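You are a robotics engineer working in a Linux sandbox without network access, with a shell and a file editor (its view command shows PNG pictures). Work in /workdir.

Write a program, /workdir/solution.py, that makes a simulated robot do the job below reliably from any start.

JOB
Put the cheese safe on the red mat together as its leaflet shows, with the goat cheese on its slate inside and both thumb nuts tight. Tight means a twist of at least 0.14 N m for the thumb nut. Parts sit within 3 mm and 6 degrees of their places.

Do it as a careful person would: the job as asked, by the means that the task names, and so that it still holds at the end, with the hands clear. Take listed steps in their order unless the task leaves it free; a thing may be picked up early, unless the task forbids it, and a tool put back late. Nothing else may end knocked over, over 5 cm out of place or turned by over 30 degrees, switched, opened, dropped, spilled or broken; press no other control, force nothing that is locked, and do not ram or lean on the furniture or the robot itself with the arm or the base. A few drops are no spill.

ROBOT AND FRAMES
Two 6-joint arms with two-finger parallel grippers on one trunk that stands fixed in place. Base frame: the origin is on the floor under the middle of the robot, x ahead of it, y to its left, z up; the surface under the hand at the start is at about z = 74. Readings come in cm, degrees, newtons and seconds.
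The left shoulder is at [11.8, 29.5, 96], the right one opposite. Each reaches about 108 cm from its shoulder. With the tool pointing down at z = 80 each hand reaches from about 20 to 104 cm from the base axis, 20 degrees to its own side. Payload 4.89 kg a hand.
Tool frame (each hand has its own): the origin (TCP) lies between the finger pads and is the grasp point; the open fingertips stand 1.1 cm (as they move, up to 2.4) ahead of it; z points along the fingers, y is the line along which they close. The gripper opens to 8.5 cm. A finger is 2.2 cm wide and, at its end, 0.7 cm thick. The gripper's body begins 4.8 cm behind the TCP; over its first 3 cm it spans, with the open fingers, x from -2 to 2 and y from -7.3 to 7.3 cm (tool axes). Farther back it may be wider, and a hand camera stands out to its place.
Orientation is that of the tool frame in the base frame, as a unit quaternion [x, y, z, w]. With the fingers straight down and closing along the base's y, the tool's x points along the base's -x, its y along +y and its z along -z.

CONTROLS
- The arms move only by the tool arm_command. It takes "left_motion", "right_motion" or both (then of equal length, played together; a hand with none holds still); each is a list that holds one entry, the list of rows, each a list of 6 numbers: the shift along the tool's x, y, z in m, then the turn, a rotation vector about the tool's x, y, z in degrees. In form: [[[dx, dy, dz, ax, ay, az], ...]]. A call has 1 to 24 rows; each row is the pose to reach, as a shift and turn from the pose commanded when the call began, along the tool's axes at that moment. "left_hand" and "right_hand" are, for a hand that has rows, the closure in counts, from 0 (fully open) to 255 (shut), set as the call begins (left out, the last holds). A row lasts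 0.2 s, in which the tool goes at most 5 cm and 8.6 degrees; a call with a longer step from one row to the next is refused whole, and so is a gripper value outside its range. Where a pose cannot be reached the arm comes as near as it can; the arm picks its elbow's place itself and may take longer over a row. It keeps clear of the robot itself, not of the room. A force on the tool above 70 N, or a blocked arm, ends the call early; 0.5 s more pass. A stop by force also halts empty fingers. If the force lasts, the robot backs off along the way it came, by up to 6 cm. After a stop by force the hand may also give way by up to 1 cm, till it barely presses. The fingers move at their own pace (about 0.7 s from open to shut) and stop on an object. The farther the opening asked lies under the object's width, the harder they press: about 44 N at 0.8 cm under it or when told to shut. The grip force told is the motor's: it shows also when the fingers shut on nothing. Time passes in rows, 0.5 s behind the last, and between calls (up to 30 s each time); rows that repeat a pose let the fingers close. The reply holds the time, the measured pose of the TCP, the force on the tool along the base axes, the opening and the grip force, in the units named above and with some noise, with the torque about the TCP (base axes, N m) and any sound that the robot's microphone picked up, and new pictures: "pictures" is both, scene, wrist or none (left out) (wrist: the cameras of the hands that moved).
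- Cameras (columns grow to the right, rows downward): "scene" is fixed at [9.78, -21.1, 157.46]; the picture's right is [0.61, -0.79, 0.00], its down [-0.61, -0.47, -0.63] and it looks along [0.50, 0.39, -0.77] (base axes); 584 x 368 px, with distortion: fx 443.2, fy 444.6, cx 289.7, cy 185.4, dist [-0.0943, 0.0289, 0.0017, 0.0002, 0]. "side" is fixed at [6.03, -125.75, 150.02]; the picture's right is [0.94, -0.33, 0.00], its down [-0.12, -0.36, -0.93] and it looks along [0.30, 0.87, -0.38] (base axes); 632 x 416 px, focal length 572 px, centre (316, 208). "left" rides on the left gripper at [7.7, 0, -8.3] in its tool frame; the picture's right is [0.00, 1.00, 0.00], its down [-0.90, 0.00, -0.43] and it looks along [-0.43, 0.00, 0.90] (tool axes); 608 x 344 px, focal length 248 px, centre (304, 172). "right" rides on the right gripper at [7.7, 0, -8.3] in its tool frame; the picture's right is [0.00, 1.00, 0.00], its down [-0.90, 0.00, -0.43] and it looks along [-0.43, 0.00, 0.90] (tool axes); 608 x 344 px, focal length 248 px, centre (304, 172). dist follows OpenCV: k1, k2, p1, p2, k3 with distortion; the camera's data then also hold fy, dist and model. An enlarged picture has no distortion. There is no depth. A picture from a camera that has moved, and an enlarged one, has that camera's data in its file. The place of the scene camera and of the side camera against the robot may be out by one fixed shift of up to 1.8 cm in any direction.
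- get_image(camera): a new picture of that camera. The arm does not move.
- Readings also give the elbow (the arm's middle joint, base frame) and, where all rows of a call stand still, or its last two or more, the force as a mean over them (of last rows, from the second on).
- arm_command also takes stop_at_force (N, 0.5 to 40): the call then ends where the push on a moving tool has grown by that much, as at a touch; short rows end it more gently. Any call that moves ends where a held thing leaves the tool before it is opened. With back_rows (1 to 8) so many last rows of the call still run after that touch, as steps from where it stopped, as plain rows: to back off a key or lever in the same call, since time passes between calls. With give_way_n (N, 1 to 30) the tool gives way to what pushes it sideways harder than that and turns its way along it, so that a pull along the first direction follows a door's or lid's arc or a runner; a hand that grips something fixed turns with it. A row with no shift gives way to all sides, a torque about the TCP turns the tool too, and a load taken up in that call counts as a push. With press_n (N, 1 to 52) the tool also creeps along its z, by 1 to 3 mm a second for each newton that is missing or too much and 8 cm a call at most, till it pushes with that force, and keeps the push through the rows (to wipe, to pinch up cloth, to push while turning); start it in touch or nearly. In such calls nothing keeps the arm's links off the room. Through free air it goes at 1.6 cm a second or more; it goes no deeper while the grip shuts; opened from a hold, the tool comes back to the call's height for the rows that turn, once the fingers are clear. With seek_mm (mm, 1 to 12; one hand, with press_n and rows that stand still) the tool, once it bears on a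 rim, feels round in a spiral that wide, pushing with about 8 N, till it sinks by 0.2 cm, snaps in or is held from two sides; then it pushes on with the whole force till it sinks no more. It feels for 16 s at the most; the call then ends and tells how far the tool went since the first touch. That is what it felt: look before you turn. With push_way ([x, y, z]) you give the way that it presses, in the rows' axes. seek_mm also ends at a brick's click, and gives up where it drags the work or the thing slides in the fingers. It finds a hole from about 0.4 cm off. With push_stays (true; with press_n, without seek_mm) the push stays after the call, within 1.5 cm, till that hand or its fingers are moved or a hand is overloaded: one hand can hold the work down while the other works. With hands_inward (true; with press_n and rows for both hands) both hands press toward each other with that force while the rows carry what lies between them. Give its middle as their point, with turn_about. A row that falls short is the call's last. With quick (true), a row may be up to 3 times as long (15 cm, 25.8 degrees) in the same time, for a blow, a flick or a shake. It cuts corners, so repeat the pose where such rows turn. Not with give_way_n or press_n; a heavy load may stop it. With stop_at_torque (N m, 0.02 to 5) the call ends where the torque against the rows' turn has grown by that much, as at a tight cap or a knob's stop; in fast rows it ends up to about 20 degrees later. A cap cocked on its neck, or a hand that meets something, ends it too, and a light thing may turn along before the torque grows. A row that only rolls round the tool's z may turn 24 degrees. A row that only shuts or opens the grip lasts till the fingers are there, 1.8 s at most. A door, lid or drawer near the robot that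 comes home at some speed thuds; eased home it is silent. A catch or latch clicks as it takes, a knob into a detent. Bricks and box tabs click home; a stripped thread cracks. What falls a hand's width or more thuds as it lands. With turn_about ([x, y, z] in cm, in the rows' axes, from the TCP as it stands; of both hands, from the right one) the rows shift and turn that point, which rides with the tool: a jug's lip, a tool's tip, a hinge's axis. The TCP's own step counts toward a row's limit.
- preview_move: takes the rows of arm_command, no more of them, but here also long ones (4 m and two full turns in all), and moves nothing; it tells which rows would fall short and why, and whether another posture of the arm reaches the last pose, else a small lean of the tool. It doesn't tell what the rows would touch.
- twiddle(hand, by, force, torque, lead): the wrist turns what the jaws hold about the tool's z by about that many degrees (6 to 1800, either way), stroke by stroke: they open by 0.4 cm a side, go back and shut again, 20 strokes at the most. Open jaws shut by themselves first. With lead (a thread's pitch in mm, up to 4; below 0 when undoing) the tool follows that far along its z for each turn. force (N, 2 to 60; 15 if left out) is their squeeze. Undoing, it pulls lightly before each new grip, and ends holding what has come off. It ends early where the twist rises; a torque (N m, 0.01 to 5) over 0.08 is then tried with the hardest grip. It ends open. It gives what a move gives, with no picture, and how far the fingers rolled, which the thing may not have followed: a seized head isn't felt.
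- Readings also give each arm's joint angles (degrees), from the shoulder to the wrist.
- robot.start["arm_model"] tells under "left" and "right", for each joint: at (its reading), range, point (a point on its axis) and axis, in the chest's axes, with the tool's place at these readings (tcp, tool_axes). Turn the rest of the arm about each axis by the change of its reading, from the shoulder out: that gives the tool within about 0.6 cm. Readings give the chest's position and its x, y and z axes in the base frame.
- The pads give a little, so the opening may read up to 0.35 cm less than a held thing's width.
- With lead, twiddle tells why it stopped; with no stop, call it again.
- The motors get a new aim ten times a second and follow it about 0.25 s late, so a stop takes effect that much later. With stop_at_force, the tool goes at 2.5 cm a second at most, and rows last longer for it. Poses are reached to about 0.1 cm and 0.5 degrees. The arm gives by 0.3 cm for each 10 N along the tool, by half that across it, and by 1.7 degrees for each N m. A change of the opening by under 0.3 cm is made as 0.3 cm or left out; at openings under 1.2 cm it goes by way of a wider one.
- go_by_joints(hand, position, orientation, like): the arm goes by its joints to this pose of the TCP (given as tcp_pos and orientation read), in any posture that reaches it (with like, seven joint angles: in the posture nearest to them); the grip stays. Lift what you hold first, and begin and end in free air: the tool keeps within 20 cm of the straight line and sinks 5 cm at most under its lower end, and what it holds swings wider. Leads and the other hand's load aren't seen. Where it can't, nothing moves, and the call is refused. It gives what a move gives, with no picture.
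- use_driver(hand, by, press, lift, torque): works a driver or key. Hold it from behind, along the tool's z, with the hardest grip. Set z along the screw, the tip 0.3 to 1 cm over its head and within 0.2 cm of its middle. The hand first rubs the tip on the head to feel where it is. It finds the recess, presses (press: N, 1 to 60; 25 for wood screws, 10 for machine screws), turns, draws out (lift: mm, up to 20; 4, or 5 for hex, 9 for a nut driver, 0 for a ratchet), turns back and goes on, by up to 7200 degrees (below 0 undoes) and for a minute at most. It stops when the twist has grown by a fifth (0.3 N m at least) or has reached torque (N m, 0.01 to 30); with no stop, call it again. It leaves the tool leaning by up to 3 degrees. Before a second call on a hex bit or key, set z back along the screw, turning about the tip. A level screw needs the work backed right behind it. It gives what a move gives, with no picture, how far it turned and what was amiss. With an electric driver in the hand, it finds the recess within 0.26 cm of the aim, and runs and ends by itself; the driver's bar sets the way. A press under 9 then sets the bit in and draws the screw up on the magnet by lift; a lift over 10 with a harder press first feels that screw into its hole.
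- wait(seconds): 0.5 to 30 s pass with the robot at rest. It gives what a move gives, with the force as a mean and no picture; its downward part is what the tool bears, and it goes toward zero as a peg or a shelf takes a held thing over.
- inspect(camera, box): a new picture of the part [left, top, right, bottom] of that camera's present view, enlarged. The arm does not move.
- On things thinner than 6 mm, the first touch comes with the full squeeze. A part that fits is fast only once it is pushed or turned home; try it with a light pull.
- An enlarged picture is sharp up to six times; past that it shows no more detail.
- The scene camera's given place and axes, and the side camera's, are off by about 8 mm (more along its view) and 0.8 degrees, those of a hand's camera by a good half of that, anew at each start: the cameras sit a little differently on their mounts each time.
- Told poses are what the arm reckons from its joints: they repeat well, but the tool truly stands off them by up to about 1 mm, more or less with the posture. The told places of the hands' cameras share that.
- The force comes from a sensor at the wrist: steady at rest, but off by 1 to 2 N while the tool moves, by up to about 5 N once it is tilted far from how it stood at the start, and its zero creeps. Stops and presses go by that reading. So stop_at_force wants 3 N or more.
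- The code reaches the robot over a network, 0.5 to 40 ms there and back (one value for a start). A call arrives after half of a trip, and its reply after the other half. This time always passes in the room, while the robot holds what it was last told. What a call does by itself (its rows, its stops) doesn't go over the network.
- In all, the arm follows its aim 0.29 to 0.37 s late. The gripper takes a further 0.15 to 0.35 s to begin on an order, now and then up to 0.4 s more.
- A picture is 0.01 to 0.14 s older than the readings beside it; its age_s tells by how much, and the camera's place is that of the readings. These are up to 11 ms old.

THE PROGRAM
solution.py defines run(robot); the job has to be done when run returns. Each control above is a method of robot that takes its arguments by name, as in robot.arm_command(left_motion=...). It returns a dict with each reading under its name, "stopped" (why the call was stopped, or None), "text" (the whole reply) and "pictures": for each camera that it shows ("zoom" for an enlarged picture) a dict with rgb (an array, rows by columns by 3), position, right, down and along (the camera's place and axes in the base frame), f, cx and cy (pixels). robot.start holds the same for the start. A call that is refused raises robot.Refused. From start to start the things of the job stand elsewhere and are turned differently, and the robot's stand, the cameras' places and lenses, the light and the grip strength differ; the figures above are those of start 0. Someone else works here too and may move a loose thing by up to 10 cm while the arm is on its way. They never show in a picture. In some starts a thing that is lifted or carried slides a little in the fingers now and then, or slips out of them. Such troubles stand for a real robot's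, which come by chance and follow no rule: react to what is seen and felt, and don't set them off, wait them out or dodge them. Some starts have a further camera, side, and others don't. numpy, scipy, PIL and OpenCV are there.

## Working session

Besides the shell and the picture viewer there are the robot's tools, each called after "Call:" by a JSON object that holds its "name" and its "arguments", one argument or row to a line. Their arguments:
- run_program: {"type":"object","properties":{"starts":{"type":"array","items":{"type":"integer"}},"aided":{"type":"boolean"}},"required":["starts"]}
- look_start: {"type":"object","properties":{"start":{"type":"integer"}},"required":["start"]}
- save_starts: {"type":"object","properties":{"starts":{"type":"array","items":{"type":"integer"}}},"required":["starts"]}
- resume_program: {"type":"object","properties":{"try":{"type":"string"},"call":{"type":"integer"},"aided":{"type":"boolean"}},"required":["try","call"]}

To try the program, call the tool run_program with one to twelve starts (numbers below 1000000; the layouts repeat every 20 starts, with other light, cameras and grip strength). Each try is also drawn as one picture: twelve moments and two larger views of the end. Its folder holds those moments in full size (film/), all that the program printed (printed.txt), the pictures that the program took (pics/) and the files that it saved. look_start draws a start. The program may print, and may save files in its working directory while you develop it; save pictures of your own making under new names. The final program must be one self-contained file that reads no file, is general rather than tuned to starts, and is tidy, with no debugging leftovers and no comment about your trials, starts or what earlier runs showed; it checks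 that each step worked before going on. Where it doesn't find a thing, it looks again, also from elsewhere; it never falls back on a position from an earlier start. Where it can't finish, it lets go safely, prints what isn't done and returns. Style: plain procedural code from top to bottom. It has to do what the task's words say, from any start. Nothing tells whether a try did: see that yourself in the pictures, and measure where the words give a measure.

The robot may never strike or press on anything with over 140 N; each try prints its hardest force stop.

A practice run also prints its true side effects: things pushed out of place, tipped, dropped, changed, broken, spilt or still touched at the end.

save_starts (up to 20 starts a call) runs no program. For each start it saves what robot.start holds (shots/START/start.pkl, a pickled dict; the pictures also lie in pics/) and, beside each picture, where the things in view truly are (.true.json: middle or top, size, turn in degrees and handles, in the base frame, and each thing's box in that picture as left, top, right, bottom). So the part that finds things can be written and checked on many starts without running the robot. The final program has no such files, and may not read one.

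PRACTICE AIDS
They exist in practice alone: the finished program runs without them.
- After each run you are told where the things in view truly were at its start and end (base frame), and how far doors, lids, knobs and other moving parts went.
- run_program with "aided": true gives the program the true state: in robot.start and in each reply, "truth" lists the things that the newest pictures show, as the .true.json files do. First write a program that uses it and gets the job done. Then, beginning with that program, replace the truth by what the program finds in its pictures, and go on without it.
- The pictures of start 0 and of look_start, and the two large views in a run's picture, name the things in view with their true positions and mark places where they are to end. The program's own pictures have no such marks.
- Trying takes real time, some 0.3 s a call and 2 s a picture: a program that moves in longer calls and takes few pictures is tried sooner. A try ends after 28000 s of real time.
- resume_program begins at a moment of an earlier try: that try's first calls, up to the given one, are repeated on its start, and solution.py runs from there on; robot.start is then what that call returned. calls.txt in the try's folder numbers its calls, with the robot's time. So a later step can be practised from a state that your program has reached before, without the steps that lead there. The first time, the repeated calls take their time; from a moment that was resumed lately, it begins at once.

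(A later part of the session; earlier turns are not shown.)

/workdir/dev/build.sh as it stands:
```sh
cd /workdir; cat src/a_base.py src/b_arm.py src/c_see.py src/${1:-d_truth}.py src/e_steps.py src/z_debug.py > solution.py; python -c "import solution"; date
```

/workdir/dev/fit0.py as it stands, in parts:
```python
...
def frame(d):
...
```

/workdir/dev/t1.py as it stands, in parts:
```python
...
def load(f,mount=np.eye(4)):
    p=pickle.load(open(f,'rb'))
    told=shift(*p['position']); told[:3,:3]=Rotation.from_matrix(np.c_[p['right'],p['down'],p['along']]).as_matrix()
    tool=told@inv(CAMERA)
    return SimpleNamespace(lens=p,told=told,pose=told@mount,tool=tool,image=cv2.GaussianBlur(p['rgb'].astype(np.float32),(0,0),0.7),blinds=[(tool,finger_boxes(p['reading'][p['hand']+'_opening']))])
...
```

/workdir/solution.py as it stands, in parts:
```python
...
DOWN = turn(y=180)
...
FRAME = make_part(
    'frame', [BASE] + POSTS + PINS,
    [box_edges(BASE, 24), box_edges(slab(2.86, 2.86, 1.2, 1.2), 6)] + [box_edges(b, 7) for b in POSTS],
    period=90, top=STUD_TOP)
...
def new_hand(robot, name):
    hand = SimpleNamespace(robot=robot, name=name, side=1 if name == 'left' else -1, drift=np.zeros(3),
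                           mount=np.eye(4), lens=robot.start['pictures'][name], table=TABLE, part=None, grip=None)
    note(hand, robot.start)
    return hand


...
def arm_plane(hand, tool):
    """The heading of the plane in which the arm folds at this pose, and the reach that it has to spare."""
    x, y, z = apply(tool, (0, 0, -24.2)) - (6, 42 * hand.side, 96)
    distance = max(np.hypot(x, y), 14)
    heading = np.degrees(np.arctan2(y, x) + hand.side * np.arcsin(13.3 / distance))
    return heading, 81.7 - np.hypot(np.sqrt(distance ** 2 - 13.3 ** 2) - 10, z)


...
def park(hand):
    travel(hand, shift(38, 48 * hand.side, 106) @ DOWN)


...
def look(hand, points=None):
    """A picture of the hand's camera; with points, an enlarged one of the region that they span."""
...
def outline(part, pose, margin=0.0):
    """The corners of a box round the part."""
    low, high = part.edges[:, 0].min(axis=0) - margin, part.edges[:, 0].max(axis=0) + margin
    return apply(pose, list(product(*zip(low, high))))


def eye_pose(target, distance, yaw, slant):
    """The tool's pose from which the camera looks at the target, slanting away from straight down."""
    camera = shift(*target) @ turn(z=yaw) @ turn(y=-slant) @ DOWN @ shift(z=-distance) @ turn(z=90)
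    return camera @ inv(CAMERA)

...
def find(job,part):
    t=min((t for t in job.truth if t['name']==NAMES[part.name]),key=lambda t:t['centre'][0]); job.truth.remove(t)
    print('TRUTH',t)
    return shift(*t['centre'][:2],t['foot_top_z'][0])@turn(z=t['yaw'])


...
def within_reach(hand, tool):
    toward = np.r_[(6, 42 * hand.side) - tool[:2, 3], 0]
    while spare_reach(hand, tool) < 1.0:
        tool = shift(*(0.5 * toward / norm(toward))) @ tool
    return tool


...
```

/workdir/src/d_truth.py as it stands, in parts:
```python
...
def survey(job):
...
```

```bash
cd /workdir; cat src/d_truth.py; cat src/e_steps.py; cat src/z_debug.py; cat dev/t1.py; cat dev/x3.py; nproc; free -g
```

```text
NAMES={'frame':'cheese safe frame','slate':'cheese slate','cheese':'goat cheese box','panel':'gauze panel','roof':'cheese safe roof','thumb nut':'thumb nut'}
def survey(job):
    job.truth=[]; views=[]
    def add(r):
        for t in r.get('truth',[]):
            if not any(t['name']==o['name'] and norm(np.subtract(t['centre'],o['centre']))<1 for o in job.truth): job.truth.append(t)
    add(job.hands[0].robot.start)
    for h in job.hands: park(h)
    for h in job.hands:
        for x in(50,66,82):
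            travel(h,within_reach(h,eye_pose((x,17*h.side-3,74),41,0,12))); views.append(look(h)); views[-1].hand=h.name; add(h.seen)
        park(h)
    import pickle
    for v in views: v=v
    pickle.dump(([{k:x for k,x in vars(v).items() if k!='image'} for v in views],job.truth),open('survey.pkl','wb'))
def find(job,part):
    t=min((t for t in job.truth if t['name']==NAMES[part.name]),key=lambda t:t['centre'][0]); job.truth.remove(t)
    print('TRUTH',t)
    return shift(*t['centre'][:2],t['foot_top_z'][0])@turn(z=t['yaw'])


# ---------------------------------------------------------------- the frame

ON_TABLE = (1, 1, 0.03, 0.06, 0.06, 8)
IN_HAND = (0.4, 0.04, 0.3, 0.3, 4, 0.3)


def within_reach(hand, tool):
    toward = np.r_[(6, 42 * hand.side) - tool[:2, 3], 0]
    while spare_reach(hand, tool) < 1.0:
        tool = shift(*(0.5 * toward / norm(toward))) @ tool
    return tool


def built(job):
    """What is already on the frame, as blinds."""
    return [(job.frame @ seat, part.solids) for part, seat in job.placed]


def calibrate(job, hand):
    """Finds how the hand's camera sits on its mount, by looking at the frame from all round."""
    matches, target = [], job.frame[:3, 3] + (0, 0, 6)
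    heading = arm_plane(hand, job.frame @ DOWN)[0]
    for index, roll in enumerate(np.linspace(-140, 140, 7)):
        distance, slant = ((25, 25.5), (33, 12))[index % 2]
        tool = within_reach(hand, eye_pose(target, distance, heading + roll, slant))
        (move if index else travel)(hand, tool)
        view = look(hand, outline(FRAME, job.frame, 1.5))
        _, share, found = fit([view], FRAME, seek(view, FRAME, job.frame, 2.2, 8), (1, 1, 1, 0.5, 0.5, 8))
        if share > 0.6:
            matches += found
    values, guess = np.zeros(12), at_height(job.frame, TABLE)
    for span in (1, 0.3, 0.1, 0.06):
        values = solve(matches, lambda v: np.concatenate(
            [edge_errors(m, m.view.told @ from_vector(v[6:]), guess @ from_vector(v[:6])) for m in matches]),
            values, (2, 2, 0.05, 0.1, 0.1, 10) + (0.5,) * 6, span)
    hand.mount = from_vector(values[6:])
    job.frame = guess @ from_vector(values[:6])
    hand.table = job.frame[2, 3]
    print('calibrated', hand.name, len(matches), np.round(values, 3))


def upright(pose, z):
    return shift(*pose[:2, 3], z) @ turn(z=yaw_of(pose))


def grip_of(part, yaw):
    """The tool's pose on the part."""
    return shift(z=part.tips + tips_ahead(part.width)) @ turn(z=yaw) @ DOWN


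def grip_turns(part):
    return np.arange(0, 360, part.period or 15)


def pick(job, hand, part, pose, yaw):
    base = pose[2, 3] - TABLE + hand.table
    set_fingers(hand, part.gape)
    for height in (11.0, part.top - part.tips + 1.0):
        goal = shift(z=height) @ pose @ grip_of(part, yaw)
        travel(hand, goal)
        view = look(hand, outline(part, pose, 1.5))
        pose = seek(view, part, upright(pose, base), 1.0, 6 if part.period else 0, step=0.1)
        pose, share, _ = fit([view], part, pose, (1, 1, 0.05, 0.3, 0.3, 8 if part.period else 0.01))
        print(part.name, 'seen', np.round(to_vector(pose), 2), round(share, 2))
    goal = upright(pose, pose[2, 3]) @ grip_of(part, yaw)
    settle(hand, shift(z=height) @ goal, [(1, 0, 2), (-1, 0, 2)], 0.08)
    print('down', lower(hand, goal[2, 3], 0.4))
    set_fingers(hand, part.width - part.squeeze)
    print('opening', hand.opening, hand.reply[hand.name + '_gripper_force'], hand.reply[hand.name + '_contact_force'])
    hand.part, hand.grip = part, inv(grip_of(part, 0))
    move(hand, shift(z=1.5) @ hand.tool, 0.5)
    move(hand, at_height(hand.tool, TRAVEL_HEIGHT), 2.5)


def measure_grip(hand, views):
    part, tool = hand.part, views[0].tool
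    slack = IN_HAND if part.period else IN_HAND[:5] + (0.01,)
    pose, share, _ = fit(views, part, tool @ hand.grip, slack)
    hand.grip = inv(tool) @ pose
    print(part.name, 'in hand', np.round(to_vector(grip_of(part, 0) @ hand.grip), 3), round(share, 2))
    return share


def measure_frame(job, hand, views):
    blinds = built(job) + ([(views[0].tool @ hand.grip, hand.part.solids)] if hand.part else [])
    guess = seek(views[0], FRAME, upright(job.frame, hand.table), 0.6, 2, blinds, 0.1)
    pose, share, _ = fit(views, FRAME, guess, ON_TABLE, blinds, (0.2, 0.1, 0.06, 0.06))
    print('frame', np.round(to_vector(pose), 3), round(share, 2))
    job.frame = pose
    return share


def line_up(job, hand, seat, height, closeup, points, within, aside=0.0):
    travel(hand, job.frame @ shift(z=height) @ seat @ inv(hand.grip) @ shift(x=-aside))
    views = [look(hand), look(hand, apply(job.frame @ seat, closeup))]
    measure_grip(hand, views)
    measure_frame(job, hand, views)
    goal = job.frame @ shift(z=height) @ seat @ inv(hand.grip)
    if within:
        settle(hand, goal, apply(hand.grip, points), within)
        print('miss', np.round(to_vector(inv(job.frame @ shift(z=height) @ seat) @ hand.tool @ hand.grip), 3))


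def height_over(job, hand, seat):
    return (inv(job.frame @ seat) @ hand.tool @ hand.grip)[2, 3]


def lower_to(job, hand, seat, height, step, force=4.0):
    arrived = lower(hand, hand.tool[2, 3] - height_over(job, hand, seat) + height, step, force)
    print('lowered', arrived, np.round(to_vector(inv(job.frame @ seat) @ hand.tool @ hand.grip), 3),
          hand.reply[hand.name + '_contact_force'], hand.reply['stopped'])
    return arrived


def release(job, hand, seat):
    part = hand.part
    set_fingers(hand, part.gape)
    hand.part = None
    job.placed.append((part, seat))
    move(hand, shift(z=2.5) @ hand.tool, 1.0)
    move(hand, at_height(hand.tool, 94), 2.5)
    view = look(hand, outline(FRAME, job.frame))
    measure_frame(job, hand, [view])
    pose, share, _ = fit([view], part, job.frame @ seat, (0.3, 0.3, 0.3, 2, 2, 3 if part.period else 0.01),
                         [(job.frame, FRAME.solids)] + built(job)[:-1])
    print(part.name, 'sits', np.round(to_vector(inv(job.frame @ seat) @ pose), 3), round(share, 2))


def best_turn(job, hand, part, pose, turns):
    return min(turns, key=lambda yaw: abs(wrist_roll(hand, pose @ grip_of(part, yaw))))


def choose_hand(job, part, pose, seat):
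    hand = max(job.hands, key=lambda h: min(spare_reach(h, at_height(p @ DOWN, TRAVEL_HEIGHT)) for p in (pose, job.frame @ seat)))
    for other in job.hands:
        if other is not hand and abs(other.tool[1, 3]) < 45:
            park(other)
    return hand


def fetch(job, part, seat):
    pose = find(job, part)
    hand = choose_hand(job, part, pose, seat)
    pick(job, hand, part, pose, best_turn(job, hand, part, pose, grip_turns(part)))
    return hand, seat @ turn(z=best_turn(job, hand, part, job.frame @ seat, np.arange(0, 360, part.period or 90)))


def put_slate(job):
    hand, seat = fetch(job, SLATE, shift(z=0.8))
    corners = [(x, y, 0) for x, y in product((-2.8, 2.8), repeat=2)]
    line_up(job, hand, seat, 11.5, outline(FRAME, np.eye(4)), corners, 0)
    line_up(job, hand, seat, 1.3, [(-6.5, -4, 0), (-6.5, 4, 0), (0, 0, 2)], corners, 0.04)
    lower_to(job, hand, seat, -0.3, 0.08)
    release(job, hand, seat)


def put_cheese(job):
    hand, seat = fetch(job, CHEESE, shift(z=2.1))
    line_up(job, hand, seat, 10.5, outline(FRAME, np.eye(4)), [(0, 0, 0)], 0)
    line_up(job, hand, seat, 1.0, [(-6.5, -4, 0), (-6.5, 4, 0), (0, 0, 4)], [(0, 0, 0)], 0.05)
    lower_to(job, hand, seat, -0.3, 0.08)
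    release(job, hand, seat)


def put_panel(job, quarter):
    hand, seat = fetch(job, PANEL, turn(z=quarter) @ shift(0, 5.25, 1.2))
    ends = [(-4.75, 0, 0), (4.75, 0, 0)]
    line_up(job, hand, seat, 11.0, [(-6.5, -1.5, 8.6), (-6.5, 1.5, 8.6), (-3, 0, 17.8)], ends, 0.04)
    if lower_to(job, hand, seat, 9.1, 0.4) and lower_to(job, hand, seat, 7.9, 0.1) and lower_to(job, hand, seat, 0.5, 0.4, 8):
        lower_to(job, hand, seat, -0.3, 0.08)
    release(job, hand, seat)


def put_roof(job):
    hand, seat = fetch(job, ROOF, shift(z=POST_TOP))
    holes = [(x, y, 0) for x, y in CORNERS]
    line_up(job, hand, seat, 3.5, outline(FRAME, inv(seat)), holes, 0, 7.0)
    goal = job.frame @ shift(z=2.2) @ seat @ inv(hand.grip)
    move(hand, shift(z=1.3) @ goal, 2.0)
    move(hand, goal)
    views = [look(hand)]
    measure_grip(hand, views)
    goal = job.frame @ shift(z=2.2) @ seat @ inv(hand.grip)
    settle(hand, goal, apply(hand.grip, holes), 0.04)
    lower_to(job, hand, seat, -0.3, 0.1)
    release(job, hand, seat)


def put_nut(job, quarter):
    hand, seat = fetch(job, NUT, turn(z=quarter) @ shift(POST, POST, POST_TOP + ROOF_PLATE))
    line_up(job, hand, seat, 4.0, [(-1, -1.5, 0), (-1, 1.5, 0), (1.5, 0, 5.6)], [(0, 0, 0)], 0)
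    goal = job.frame @ shift(z=1.4) @ seat @ inv(hand.grip)
    move(hand, goal, 1.5)
    settle(hand, goal, apply(hand.grip, [(0, 0, 0)]), 0.03)
    lower_to(job, hand, seat, -0.3, 0.08)
    release(job, hand, seat)


def run(robot):
    job = SimpleNamespace(hands=[new_hand(robot, name) for name in ('left', 'right')], placed=[])
    survey(job)
    job.frame = find(job, FRAME)
    for hand in job.hands:
        calibrate(job, hand)
        park(hand)
    print('MOUNTS', [to_vector(h.mount).round(4).tolist() for h in job.hands])
    put_slate(job)
    put_cheese(job)
    for quarter in (90, 180, 270, 0):
        put_panel(job, quarter)
    put_roof(job)
    for quarter in (180, 0):
        put_nut(job, quarter)
    for hand in job.hands:
        park(hand)

np.set_printoptions(precision=3,suppress=True,linewidth=200)
_fit=fit; _n=[0]
def fit(views,part,guess,slack,*a,**k):
    pose,share,ms=_fit(views,part,guess,slack,*a,**k)
    ims=[]
    for m in ms:
        im=cv2.resize(m.view.lens['rgb'][:,:,::-1],None,fx=1.5,fy=1.5,interpolation=cv2.INTER_CUBIC)
        u=project(m.view.lens,apply(inv(m.view.pose)@pose,m.points)); e=edge_errors(m,m.view.pose,pose)
        ok=(m.weight>0.15)&(abs(e)<0.03+0.5/m.scale)
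        for p,o in zip(u,ok): cv2.circle(im,(int((p[0]*1.5-.5)*16),int((p[1]*1.5-.5)*16)),16,(0,255,0) if o else (255,0,255),-1,cv2.LINE_AA,4)
        ims.append(im)
    _n[0]+=1
    if ims: cv2.imwrite(f'fit{_n[0]:03d}_{part.name[:5]}.jpg',np.hstack(ims[:2]),[cv2.IMWRITE_JPEG_QUALITY,88])
    print(f'  [fit{_n[0]:03d} {part.name} {share:.2f} n={sum(len(m.points) for m in ms)}]',end=' ')
    return pose,share,ms

_play=play; _calls=[0]
def play(hand,poses,**o):
    z0=hand.tool[:3,3].copy(); r=_play(hand,poses,**o)
    extra={k:v for k,v in r.items() if 'sound' in k or 'hear' in k}
    if extra: print('SOUND',r['time'],extra)
    if r['stopped'] and 'as much as was asked' not in r['stopped']: print('STOP',r['time'],r['stopped'],'from',z0,'at',hand.tool[:3,3],'to',poses[-1][:3,3],len(poses))
    if hand.part and o.get(hand.name+'_hand') is None and hand.opening<hand.part.width-0.22:
        print('DROPPED',hand.part.name,r['time'],r['text'][-300:]); hand.robot.wait(seconds=1); t=hand.robot.get_image(camera=hand.name)['truth']
        print([x for x in t if x['name']==NAMES[hand.part.name]]); raise SystemExit
    return r
_run=run
def run(robot):
    try: _run(robot)
    except SystemExit: pass
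import sys,pickle,time
src=''.join(open('/workdir/src/'+f).read() for f in('a_base.py','b_arm.py','c_see.py'))
exec(src)
np.set_printoptions(precision=3,suppress=True,linewidth=200)
def load(f,mount=np.eye(4)):
    p=pickle.load(open(f,'rb'))
    told=shift(*p['position']); told[:3,:3]=Rotation.from_matrix(np.c_[p['right'],p['down'],p['along']]).as_matrix()
    tool=told@inv(CAMERA)
    return SimpleNamespace(lens=p,told=told,pose=told@mount,tool=tool,image=cv2.GaussianBlur(p['rgb'].astype(np.float32),(0,0),0.7),blinds=[(tool,finger_boxes(p['reading'][p['hand']+'_opening']))])
def draw(m,pose,k=2):
    im=cv2.resize(m.view.lens['rgb'][:,:,::-1],None,fx=k,fy=k,interpolation=cv2.INTER_CUBIC)
    u=project(m.view.lens,apply(inv(m.view.pose)@pose,m.points)); e=edge_errors(m,m.view.pose,pose)
    ok=(m.weight>0.15)&(abs(e)<0.03+0.5/m.scale)
    for p,o in zip(u,ok): cv2.circle(im,(int((p[0]*k-.5)*16),int((p[1]*k-.5)*16)),18,(0,255,0) if o else (255,0,255),-1,cv2.LINE_AA,4)
    return im
if __name__=='__main__':
  print(CAMERA)
  for pre in('fr','lfr'):
    g=shift(59.6,4.1,74)@turn(z=-94); ms=[]; ims=[]
    for i in range(10):
        v=load(f'/workdir/runs/004_start0/{pre}{i}z.pkl'); t=time.time()
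        p=seek(v,FRAME,g,2,8); t1=time.time()
        p,sh,m=fit([v],FRAME,p,(1,1,1,.5,.5,5)); ms+=m
        print(to_vector(p),round(sh,2),len(m[0].points),round(t1-t,2),round(time.time()-t1,2))
        ims.append(draw(m[0],p))
    val=np.zeros(12)
    for span in(1,.3,.1,.06):
        val=solve(ms,lambda v:np.concatenate([edge_errors(m,m.view.told@from_vector(v[6:]),g@from_vector(v[:6])) for m in ms]),val,(2,2,.1,.1,.1,10,.5,.5,.5,.5,.5,.5),span)
    print(to_vector(g@from_vector(val[:6])),val[6:])
    for m in ms:
        m.view.pose=m.view.told@from_vector(val[6:])
        p,sh,_=fit([m.view],FRAME,g@from_vector(val[:6]),(1,1,.03,.05,.05,5)); print(to_vector(inv(g@from_vector(val[:6]))@p),round(sh,2))
  cv2.imwrite('/workdir/pics/t1.png',np.vstack(ims[:2]))

def run(robot):
    job = SimpleNamespace(hands=[new_hand(robot, name) for name in ('left', 'right')], placed=[])
    survey(job)
2
               total        used        free      shared  buff/cache   available
Mem:               3           0           3           0           0           3
Swap:              0           0           0
```

```bash
cd /workdir; cat dev/mont.py; ls runs/014_start2 runs/014_start2/pics | head -80; python - <<'E'
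import pickle,numpy as np,cv2
v,t=pickle.load(open('runs/014_start4/survey.pkl','rb'))
ims=[x['lens']['rgb'][:,:,::-1] for x in v]
cv2.imwrite('pics/sv4.png',np.vstack([np.hstack([ims[i],ims[i+3]]) for i in (2,1,0)]))
for x in v: print(x['hand'],x['told'][:3,3].round(1),x['tool'][:3,3].round(1))
for x in t: print(x)
E
```

```text
import sys,cv2,numpy as np
out=sys.argv[1]; cols=int(sys.argv[2]); fs=sys.argv[3:]
ims=[cv2.imread(f) for f in fs]
h=max(i.shape[0] for i in ims); w=max(i.shape[1] for i in ims)
rows=(len(ims)+cols-1)//cols
M=np.zeros((rows*h,cols*w,3),np.uint8)
for k,i in enumerate(ims): M[k//cols*h:k//cols*h+i.shape[0],k%cols*w:k%cols*w+i.shape[1]]=i
cv2.imwrite(out,M)
runs/014_start2:
calls.txt
film
film.png
fit001_frame.jpg
fit002_frame.jpg
fit003_frame.jpg
fit004_frame.jpg
fit005_frame.jpg
fit006_frame.jpg
fit007_frame.jpg
fit008_frame.jpg
fit009_frame.jpg
fit010_frame.jpg
fit011_frame.jpg
fit012_frame.jpg
fit013_frame.jpg
fit014_frame.jpg
fit015_slate.jpg
fit016_slate.jpg
fit017_slate.jpg
fit018_frame.jpg
fit019_slate.jpg
fit020_frame.jpg
fit021_frame.jpg
fit022_slate.jpg
fit023_chees.jpg
fit024_chees.jpg
fit025_chees.jpg
fit026_frame.jpg
fit027_chees.jpg
fit028_frame.jpg
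fit029_frame.jpg
fit030_chees.jpg
fit031_panel.jpg
fit032_panel.jpg
fit033_panel.jpg
fit034_frame.jpg
fit035_frame.jpg
fit036_panel.jpg
fit037_panel.jpg
fit038_panel.jpg
fit039_panel.jpg
fit040_frame.jpg
fit041_frame.jpg
fit042_panel.jpg
fit043_panel.jpg
fit044_panel.jpg
fit045_panel.jpg
fit046_frame.jpg
fit047_frame.jpg
fit048_panel.jpg
fit049_panel.jpg
fit050_panel.jpg
fit051_panel.jpg
fit052_frame.jpg
fit053_frame.jpg
fit054_panel.jpg
fit055_roof.jpg
fit056_roof.jpg
fit057_roof.jpg
fit058_frame.jpg
fit059_roof.jpg
fit060_frame.jpg
fit061_roof.jpg
fit062_thumb.jpg
fit063_thumb.jpg
fit064_thumb.jpg
fit065_frame.jpg
fit066_frame.jpg
fit067_thumb.jpg
fit068_thumb.jpg
fit069_thumb.jpg
fit070_thumb.jpg
fit073_thumb.jpg
pics
printed.txt
solution.py
survey.pkl

left [ 41.5  14.  114.1] [ 47.   13.9 104.3]
left [ 57.5  14.1 114.1] [ 63.   14.1 104.2]
left [ 73.6  14.  114.2] [ 79.1  14.  104.3]
right [ 41.6 -20.1 114.2] [ 47.1 -20.1 104.3]
right [ 57.5 -20.  114.2] [ 63.  -20.  104.3]
right [ 73.5 -20.  114.2] [ 79.  -20.  104.3]
{'name': 'cheese safe frame', 'centre': [60.2, -0.1, 79.7], 'size': [12.8, 12.8, 11.4], 'yaw': -102.0, 'tilt': 0, 'foot_top_z': [74.0, 85.4]}
{'name': 'cheese slate', 'centre': [69.5, -21.1, 74.6], 'size': [5.6, 5.6, 1.3], 'yaw': 34.0, 'tilt': 0, 'foot_top_z': [74.0, 75.3]}
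{'name': 'goat cheese box', 'centre': [67.2, -11.8, 75.4], 'size': [4.8, 4.8, 2.8], 'yaw': -180.0, 'tilt': 0, 'foot_top_z': [74.0, 76.8]}
{'name': 'gauze panel', 'centre': [44.5, 15.7, 78.7], 'size': [9.5, 0.7, 8.5], 'yaw': -93.0, 'tilt': 0, 'foot_top_z': [74.5, 83.0]}
{'name': 'gauze panel', 'centre': [48.7, 15.5, 78.7], 'size': [9.5, 0.7, 8.5], 'yaw': -93.0, 'tilt': 0, 'foot_top_z': [74.5, 83.0]}
{'name': 'gauze panel', 'centre': [52.9, 15.3, 78.7], 'size': [9.5, 0.7, 8.5], 'yaw': -93.0, 'tilt': 0, 'foot_top_z': [74.5, 83.0]}
{'name': 'gauze panel', 'centre': [57.0, 15.1, 78.7], 'size': [9.5, 0.7, 8.5], 'yaw': -93.0, 'tilt': 0, 'foot_top_z': [74.5, 83.0]}
{'name': 'cheese safe roof', 'centre': [51.1, -17.8, 75.6], 'size': [12.8, 12.8, 3.2], 'yaw': -23.0, 'tilt': 0, 'foot_top_z': [74.0, 77.2]}
{'name': 'thumb nut', 'centre': [41.7, -6.2, 74.8], 'size': [2.2, 2.2, 1.6], 'yaw': -112.0, 'tilt': 0, 'foot_top_z': [74.0, 75.6]}
{'name': 'thumb nut', 'centre': [74.3, 6.5, 74.8], 'size': [2.2, 2.2, 1.6], 'yaw': 73.0, 'tilt': 0, 'foot_top_z': [74.0, 75.6]}
{'name': 'small valve', 'centre': [57.0, 35.0, 77.7], 'size': [2.3, 2.3, 6.3], 'yaw': -40.0, 'tilt': 0, 'foot_top_z': [74.6, 80.9]}
{'name': 'small valve', 'centre': [51.0, 35.0, 77.7], 'size': [2.3, 2.3, 6.3], 'yaw': -125.0, 'tilt': 0, 'foot_top_z': [74.6, 80.9]}
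{'name': 'control knob', 'centre': [57.5, 28.7, 74.9], 'size': [2.6, 2.6, 1.7], 'yaw': -130.0, 'tilt': 0, 'foot_top_z': [74.0, 75.7]}
{'name': 'control knob', 'centre': [51.0, 28.7, 74.9], 'size': [2.6, 2.6, 1.7], 'yaw': -30.0, 'tilt': 0, 'foot_top_z': [74.0, 75.7]}
{'name': 'transformer cover', 'centre': [68.0, 33.5, 76.3], 'size': [5.6, 5.0, 4.7], 'yaw': -90.0, 'tilt': 0, 'foot_top_z': [74.0, 78.7]}
{'name': 'panel holder', 'centre': [50.8, 15.4, 74.8], 'size': [10.8, 15.2, 1.7], 'yaw': -93.0, 'tilt': 0, 'foot_top_z': [74.0, 75.7]}
{'name': 'grinding cone', 'centre': [52.0, -40.0, 74.9], 'size': [2.6, 2.6, 1.7], 'yaw': -90.0, 'tilt': 0, 'foot_top_z': [74.0, 75.7]}
{'name': 'leaflet', 'centre': [89.1, -3.5, 87.3], 'size': [42.0, 19.3, 26.5], 'yaw': -90.0, 'tilt': 0, 'foot_top_z': [74.0, 100.5]}
{'name': 'grinder spindle', 'centre': [57.0, -50.0, 80.7], 'size': [5.4, 5.4, 13.4], 'yaw': -90.0, 'tilt': 0, 'foot_top_z': [74.0, 87.4]}
{'name': 'grinding ring', 'centre': [52.0, -60.0, 74.9], 'size': [3.8, 3.8, 1.8], 'yaw': -90.0, 'tilt': 0, 'foot_top_z': [74.0, 75.9]}
{'name': 'grinder spring', 'centre': [54.0, -33.5, 75.0], 'size': [1.4, 1.4, 2.0], 'yaw': -90.0, 'tilt': 0, 'foot_top_z': [74.0, 76.0]}
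{'name': 'valve amplifier', 'centre': [57.5, 50.0, 78.3], 'size': [19.0, 13.6, 8.6], 'yaw': -90.0, 'tilt': 0, 'foot_top_z': [74.0, 82.6]}
{'name': 'grinder body', 'centre': [64.0, -38.5, 78.3], 'size': [5.4, 5.4, 8.6], 'yaw': -90.0, 'tilt': 0, 'foot_top_z': [74.0, 82.6]}
{'name': 'short valve holder', 'centre': [54.0, 35.0, 74.8], 'size': [3.8, 10.0, 1.6], 'yaw': -90.0, 'tilt': 0, 'foot_top_z': [74.0, 75.6]}
```

View /workdir/pics/sv4.png

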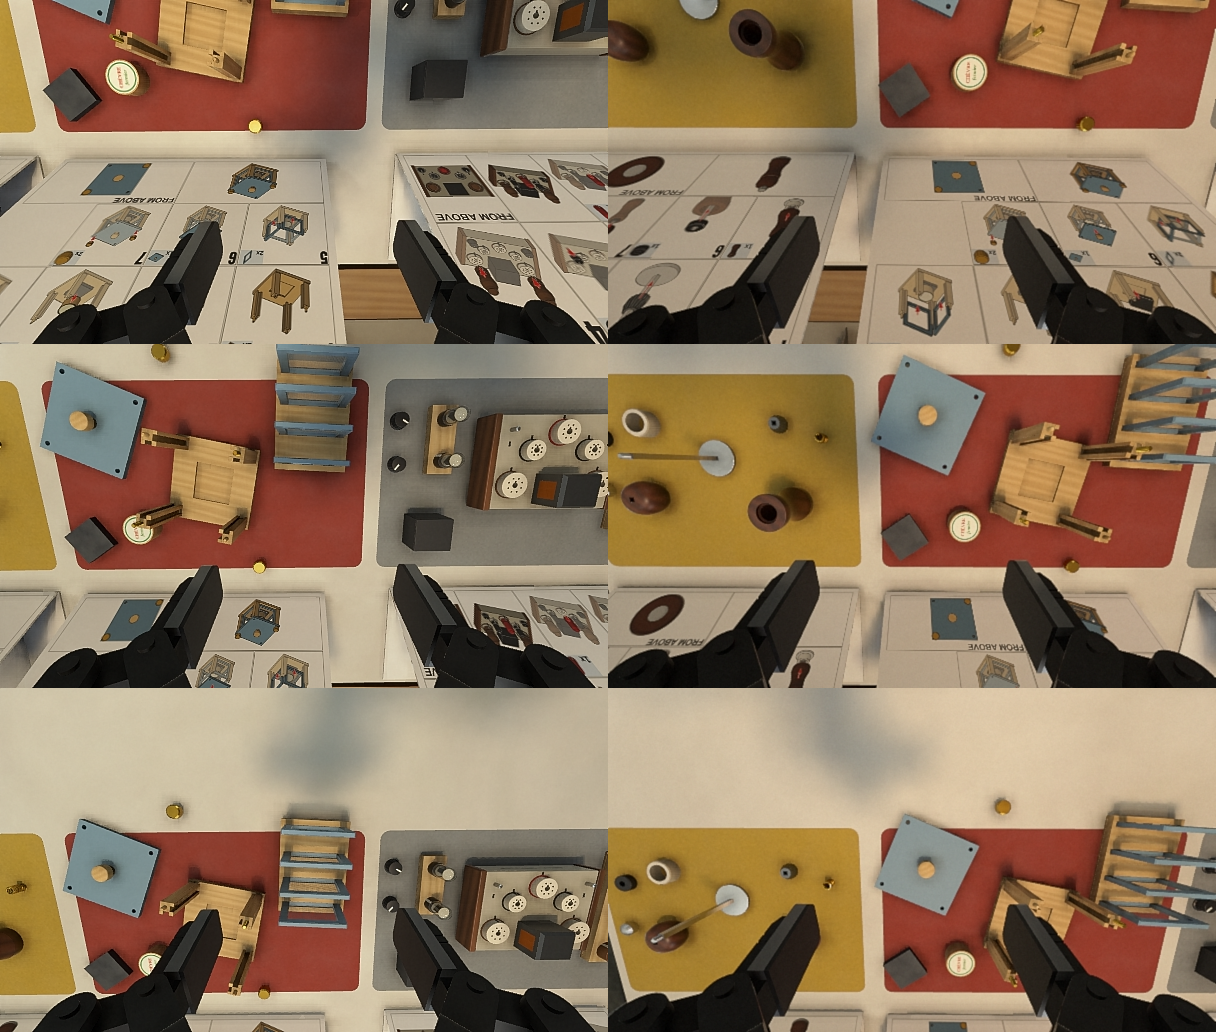

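View /workdir/start0/pics/000_scene.png

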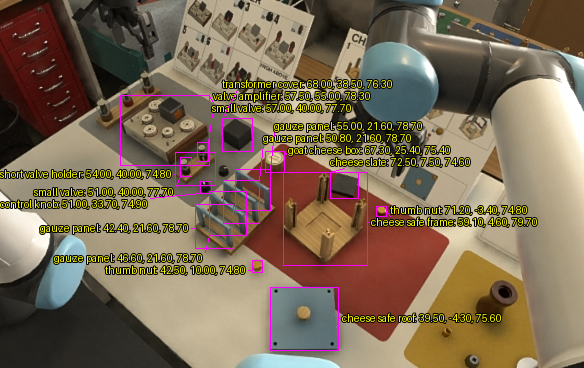

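```bash
cd /workdir; ls runs; python - <<'E'
import json,glob,numpy as np
for s in range(20):
    T={}
    for f in glob.glob(f'shots/{s}/pics/*.true.json'):
        d=json.load(open(f))
        d=d if isinstance(d,list) else d.get('things',d.get('truth',d))
        for t in d:
            T[(t['name'],tuple(t['centre']))]=t
    o=[]
    for n,k in(('cheese safe frame','F'),('panel holder','H'),('cheese safe roof','R'),('cheese slate','S'),('goat cheese box','C'),('thumb nut','N'),('leaflet','L'),('grinder body','G'),('transformer cover','T')):
        for (nm,c),t in T.items():
            if nm==n: o.append(f"{k}({c[0]:.0f},{c[1]:.0f}"+(f",{t['yaw']:.0f})" if k in'FH' else ')'))
    print(s,' '.join(o))
E
```

```text
002_start0
003_start0
004_start0
005_start0
006_start0
007_start0
008_start0
008_start1
009_start0
010_start0
011_start0
012_start0
013_start0
014_start1
014_start2
014_start3
014_start4
014_start5
014_start6
0 F(59,5,-97) R(40,-4) S(72,8) C(67,25) N(42,10) N(71,-3) T(68,38)
1 F(62,-2,-85) R(52,-19) S(67,-28) C(70,-18) N(63,-16) N(35,7) T(68,34)
2 F(61,6,-88) R(55,-15) S(67,-25) C(72,3) N(48,3) N(43,15) G(64,-34) T(68,38)
3 F(70,-4,170) H(66,13,-94) R(57,-26) S(74,-32) C(73,-18) N(60,-8) N(45,-9)
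4 F(60,-0,-102) H(51,15,-93) R(51,-18) S(70,-21) C(67,-12) N(42,-6) N(74,6) T(68,34)
5 F(56,5,-96) R(40,-19) S(71,-27) C(65,-10) N(66,1) N(71,9) T(68,38)
6 F(52,-6,-81) R(53,-26) S(70,-24) C(68,-2) N(68,-10) N(39,-5) G(64,-44) T(68,28)
7 F(59,-2,164) R(44,-21) S(65,-20) C(72,-10) N(48,4) N(40,23) T(68,34)
8 F(63,-4,-84) H(55,12,-83) R(55,-27) S(74,-30) C(78,-8) N(76,-21) N(74,1)
9 F(57,3,-99) R(38,-12) S(72,8) C(68,-10) N(48,17) N(63,-16) G(64,-34)
10 F(67,-11,101) H(48,5,-107) R(48,-32) S(69,-29) C(62,-41) N(43,-13) N(62,11) G(64,-48)
11 F(72,3,-100) R(53,-10) S(86,-22) C(85,7) N(48,15) N(56,7)
12 F(58,0,-82) R(45,-17) S(68,-28) C(65,-15) N(72,20) N(74,-3) T(73,34)
13 F(61,5,-92) R(39,-12) S(72,-21) C(48,-27) N(67,-12) N(38,16) L(88,-45) G(64,-34) T(68,38)
14 F(59,-7,-90) R(57,-24) S(70,-27) C(42,-21) N(73,-7) N(47,-5) G(64,-44)
15 F(56,5,-98) H(51,23,-79) R(39,-13) S(71,16) C(69,5) N(71,-7) N(60,-7) G(64,-34)
16 F(84,1,-2) R(62,-18) S(79,-20) C(84,-30) N(74,13) N(71,-2) T(83,34)
17 F(64,6,-80) R(45,-1) S(60,-20) C(76,-6) N(76,5) N(70,17) G(69,-34)
18 F(67,4,-92) R(59,-12) S(79,2) C(61,-23) N(70,-19) N(49,-14) T(73,38)
19 F(71,8,-112) R(57,-11) S(78,-13) C(56,8) N(52,23) N(63,24)
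```

```bash
cd /workdir; cat > dev/x3.py <<'E'

def run(robot):
    import pickle
    job = SimpleNamespace(hands=[new_hand(robot, name) for name in ('left', 'right')], placed=[])
    survey(job)
    job.frame = find(job, FRAME)
    views=[]
    for hand in job.hands:
        target = job.frame[:3, 3] + (0, 0, 6)
        heading = arm_plane(hand, job.frame @ DOWN)[0]
        for index, roll in enumerate(np.linspace(-140, 140, 7)):
            distance, slant = ((25, 25.5), (33, 12))[index % 2]
            tool = within_reach(hand, eye_pose(target, distance, heading + roll, slant))
            (move if index else travel)(hand, tool)
            views.append(look(hand, outline(FRAME, job.frame, 1.5))); views[-1].hand=hand.name
        park(hand)
    pickle.dump([{k:x for k,x in vars(v).items() if k!='image'} for v in views],open('calib.pkl','wb'))
E
sh dev/build.sh; cat dev/x3.py >> solution.py; sed -i "s/    print('TRUTH',t)//" solution.py; python -c "import solution"
```

```text
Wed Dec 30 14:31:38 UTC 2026
```

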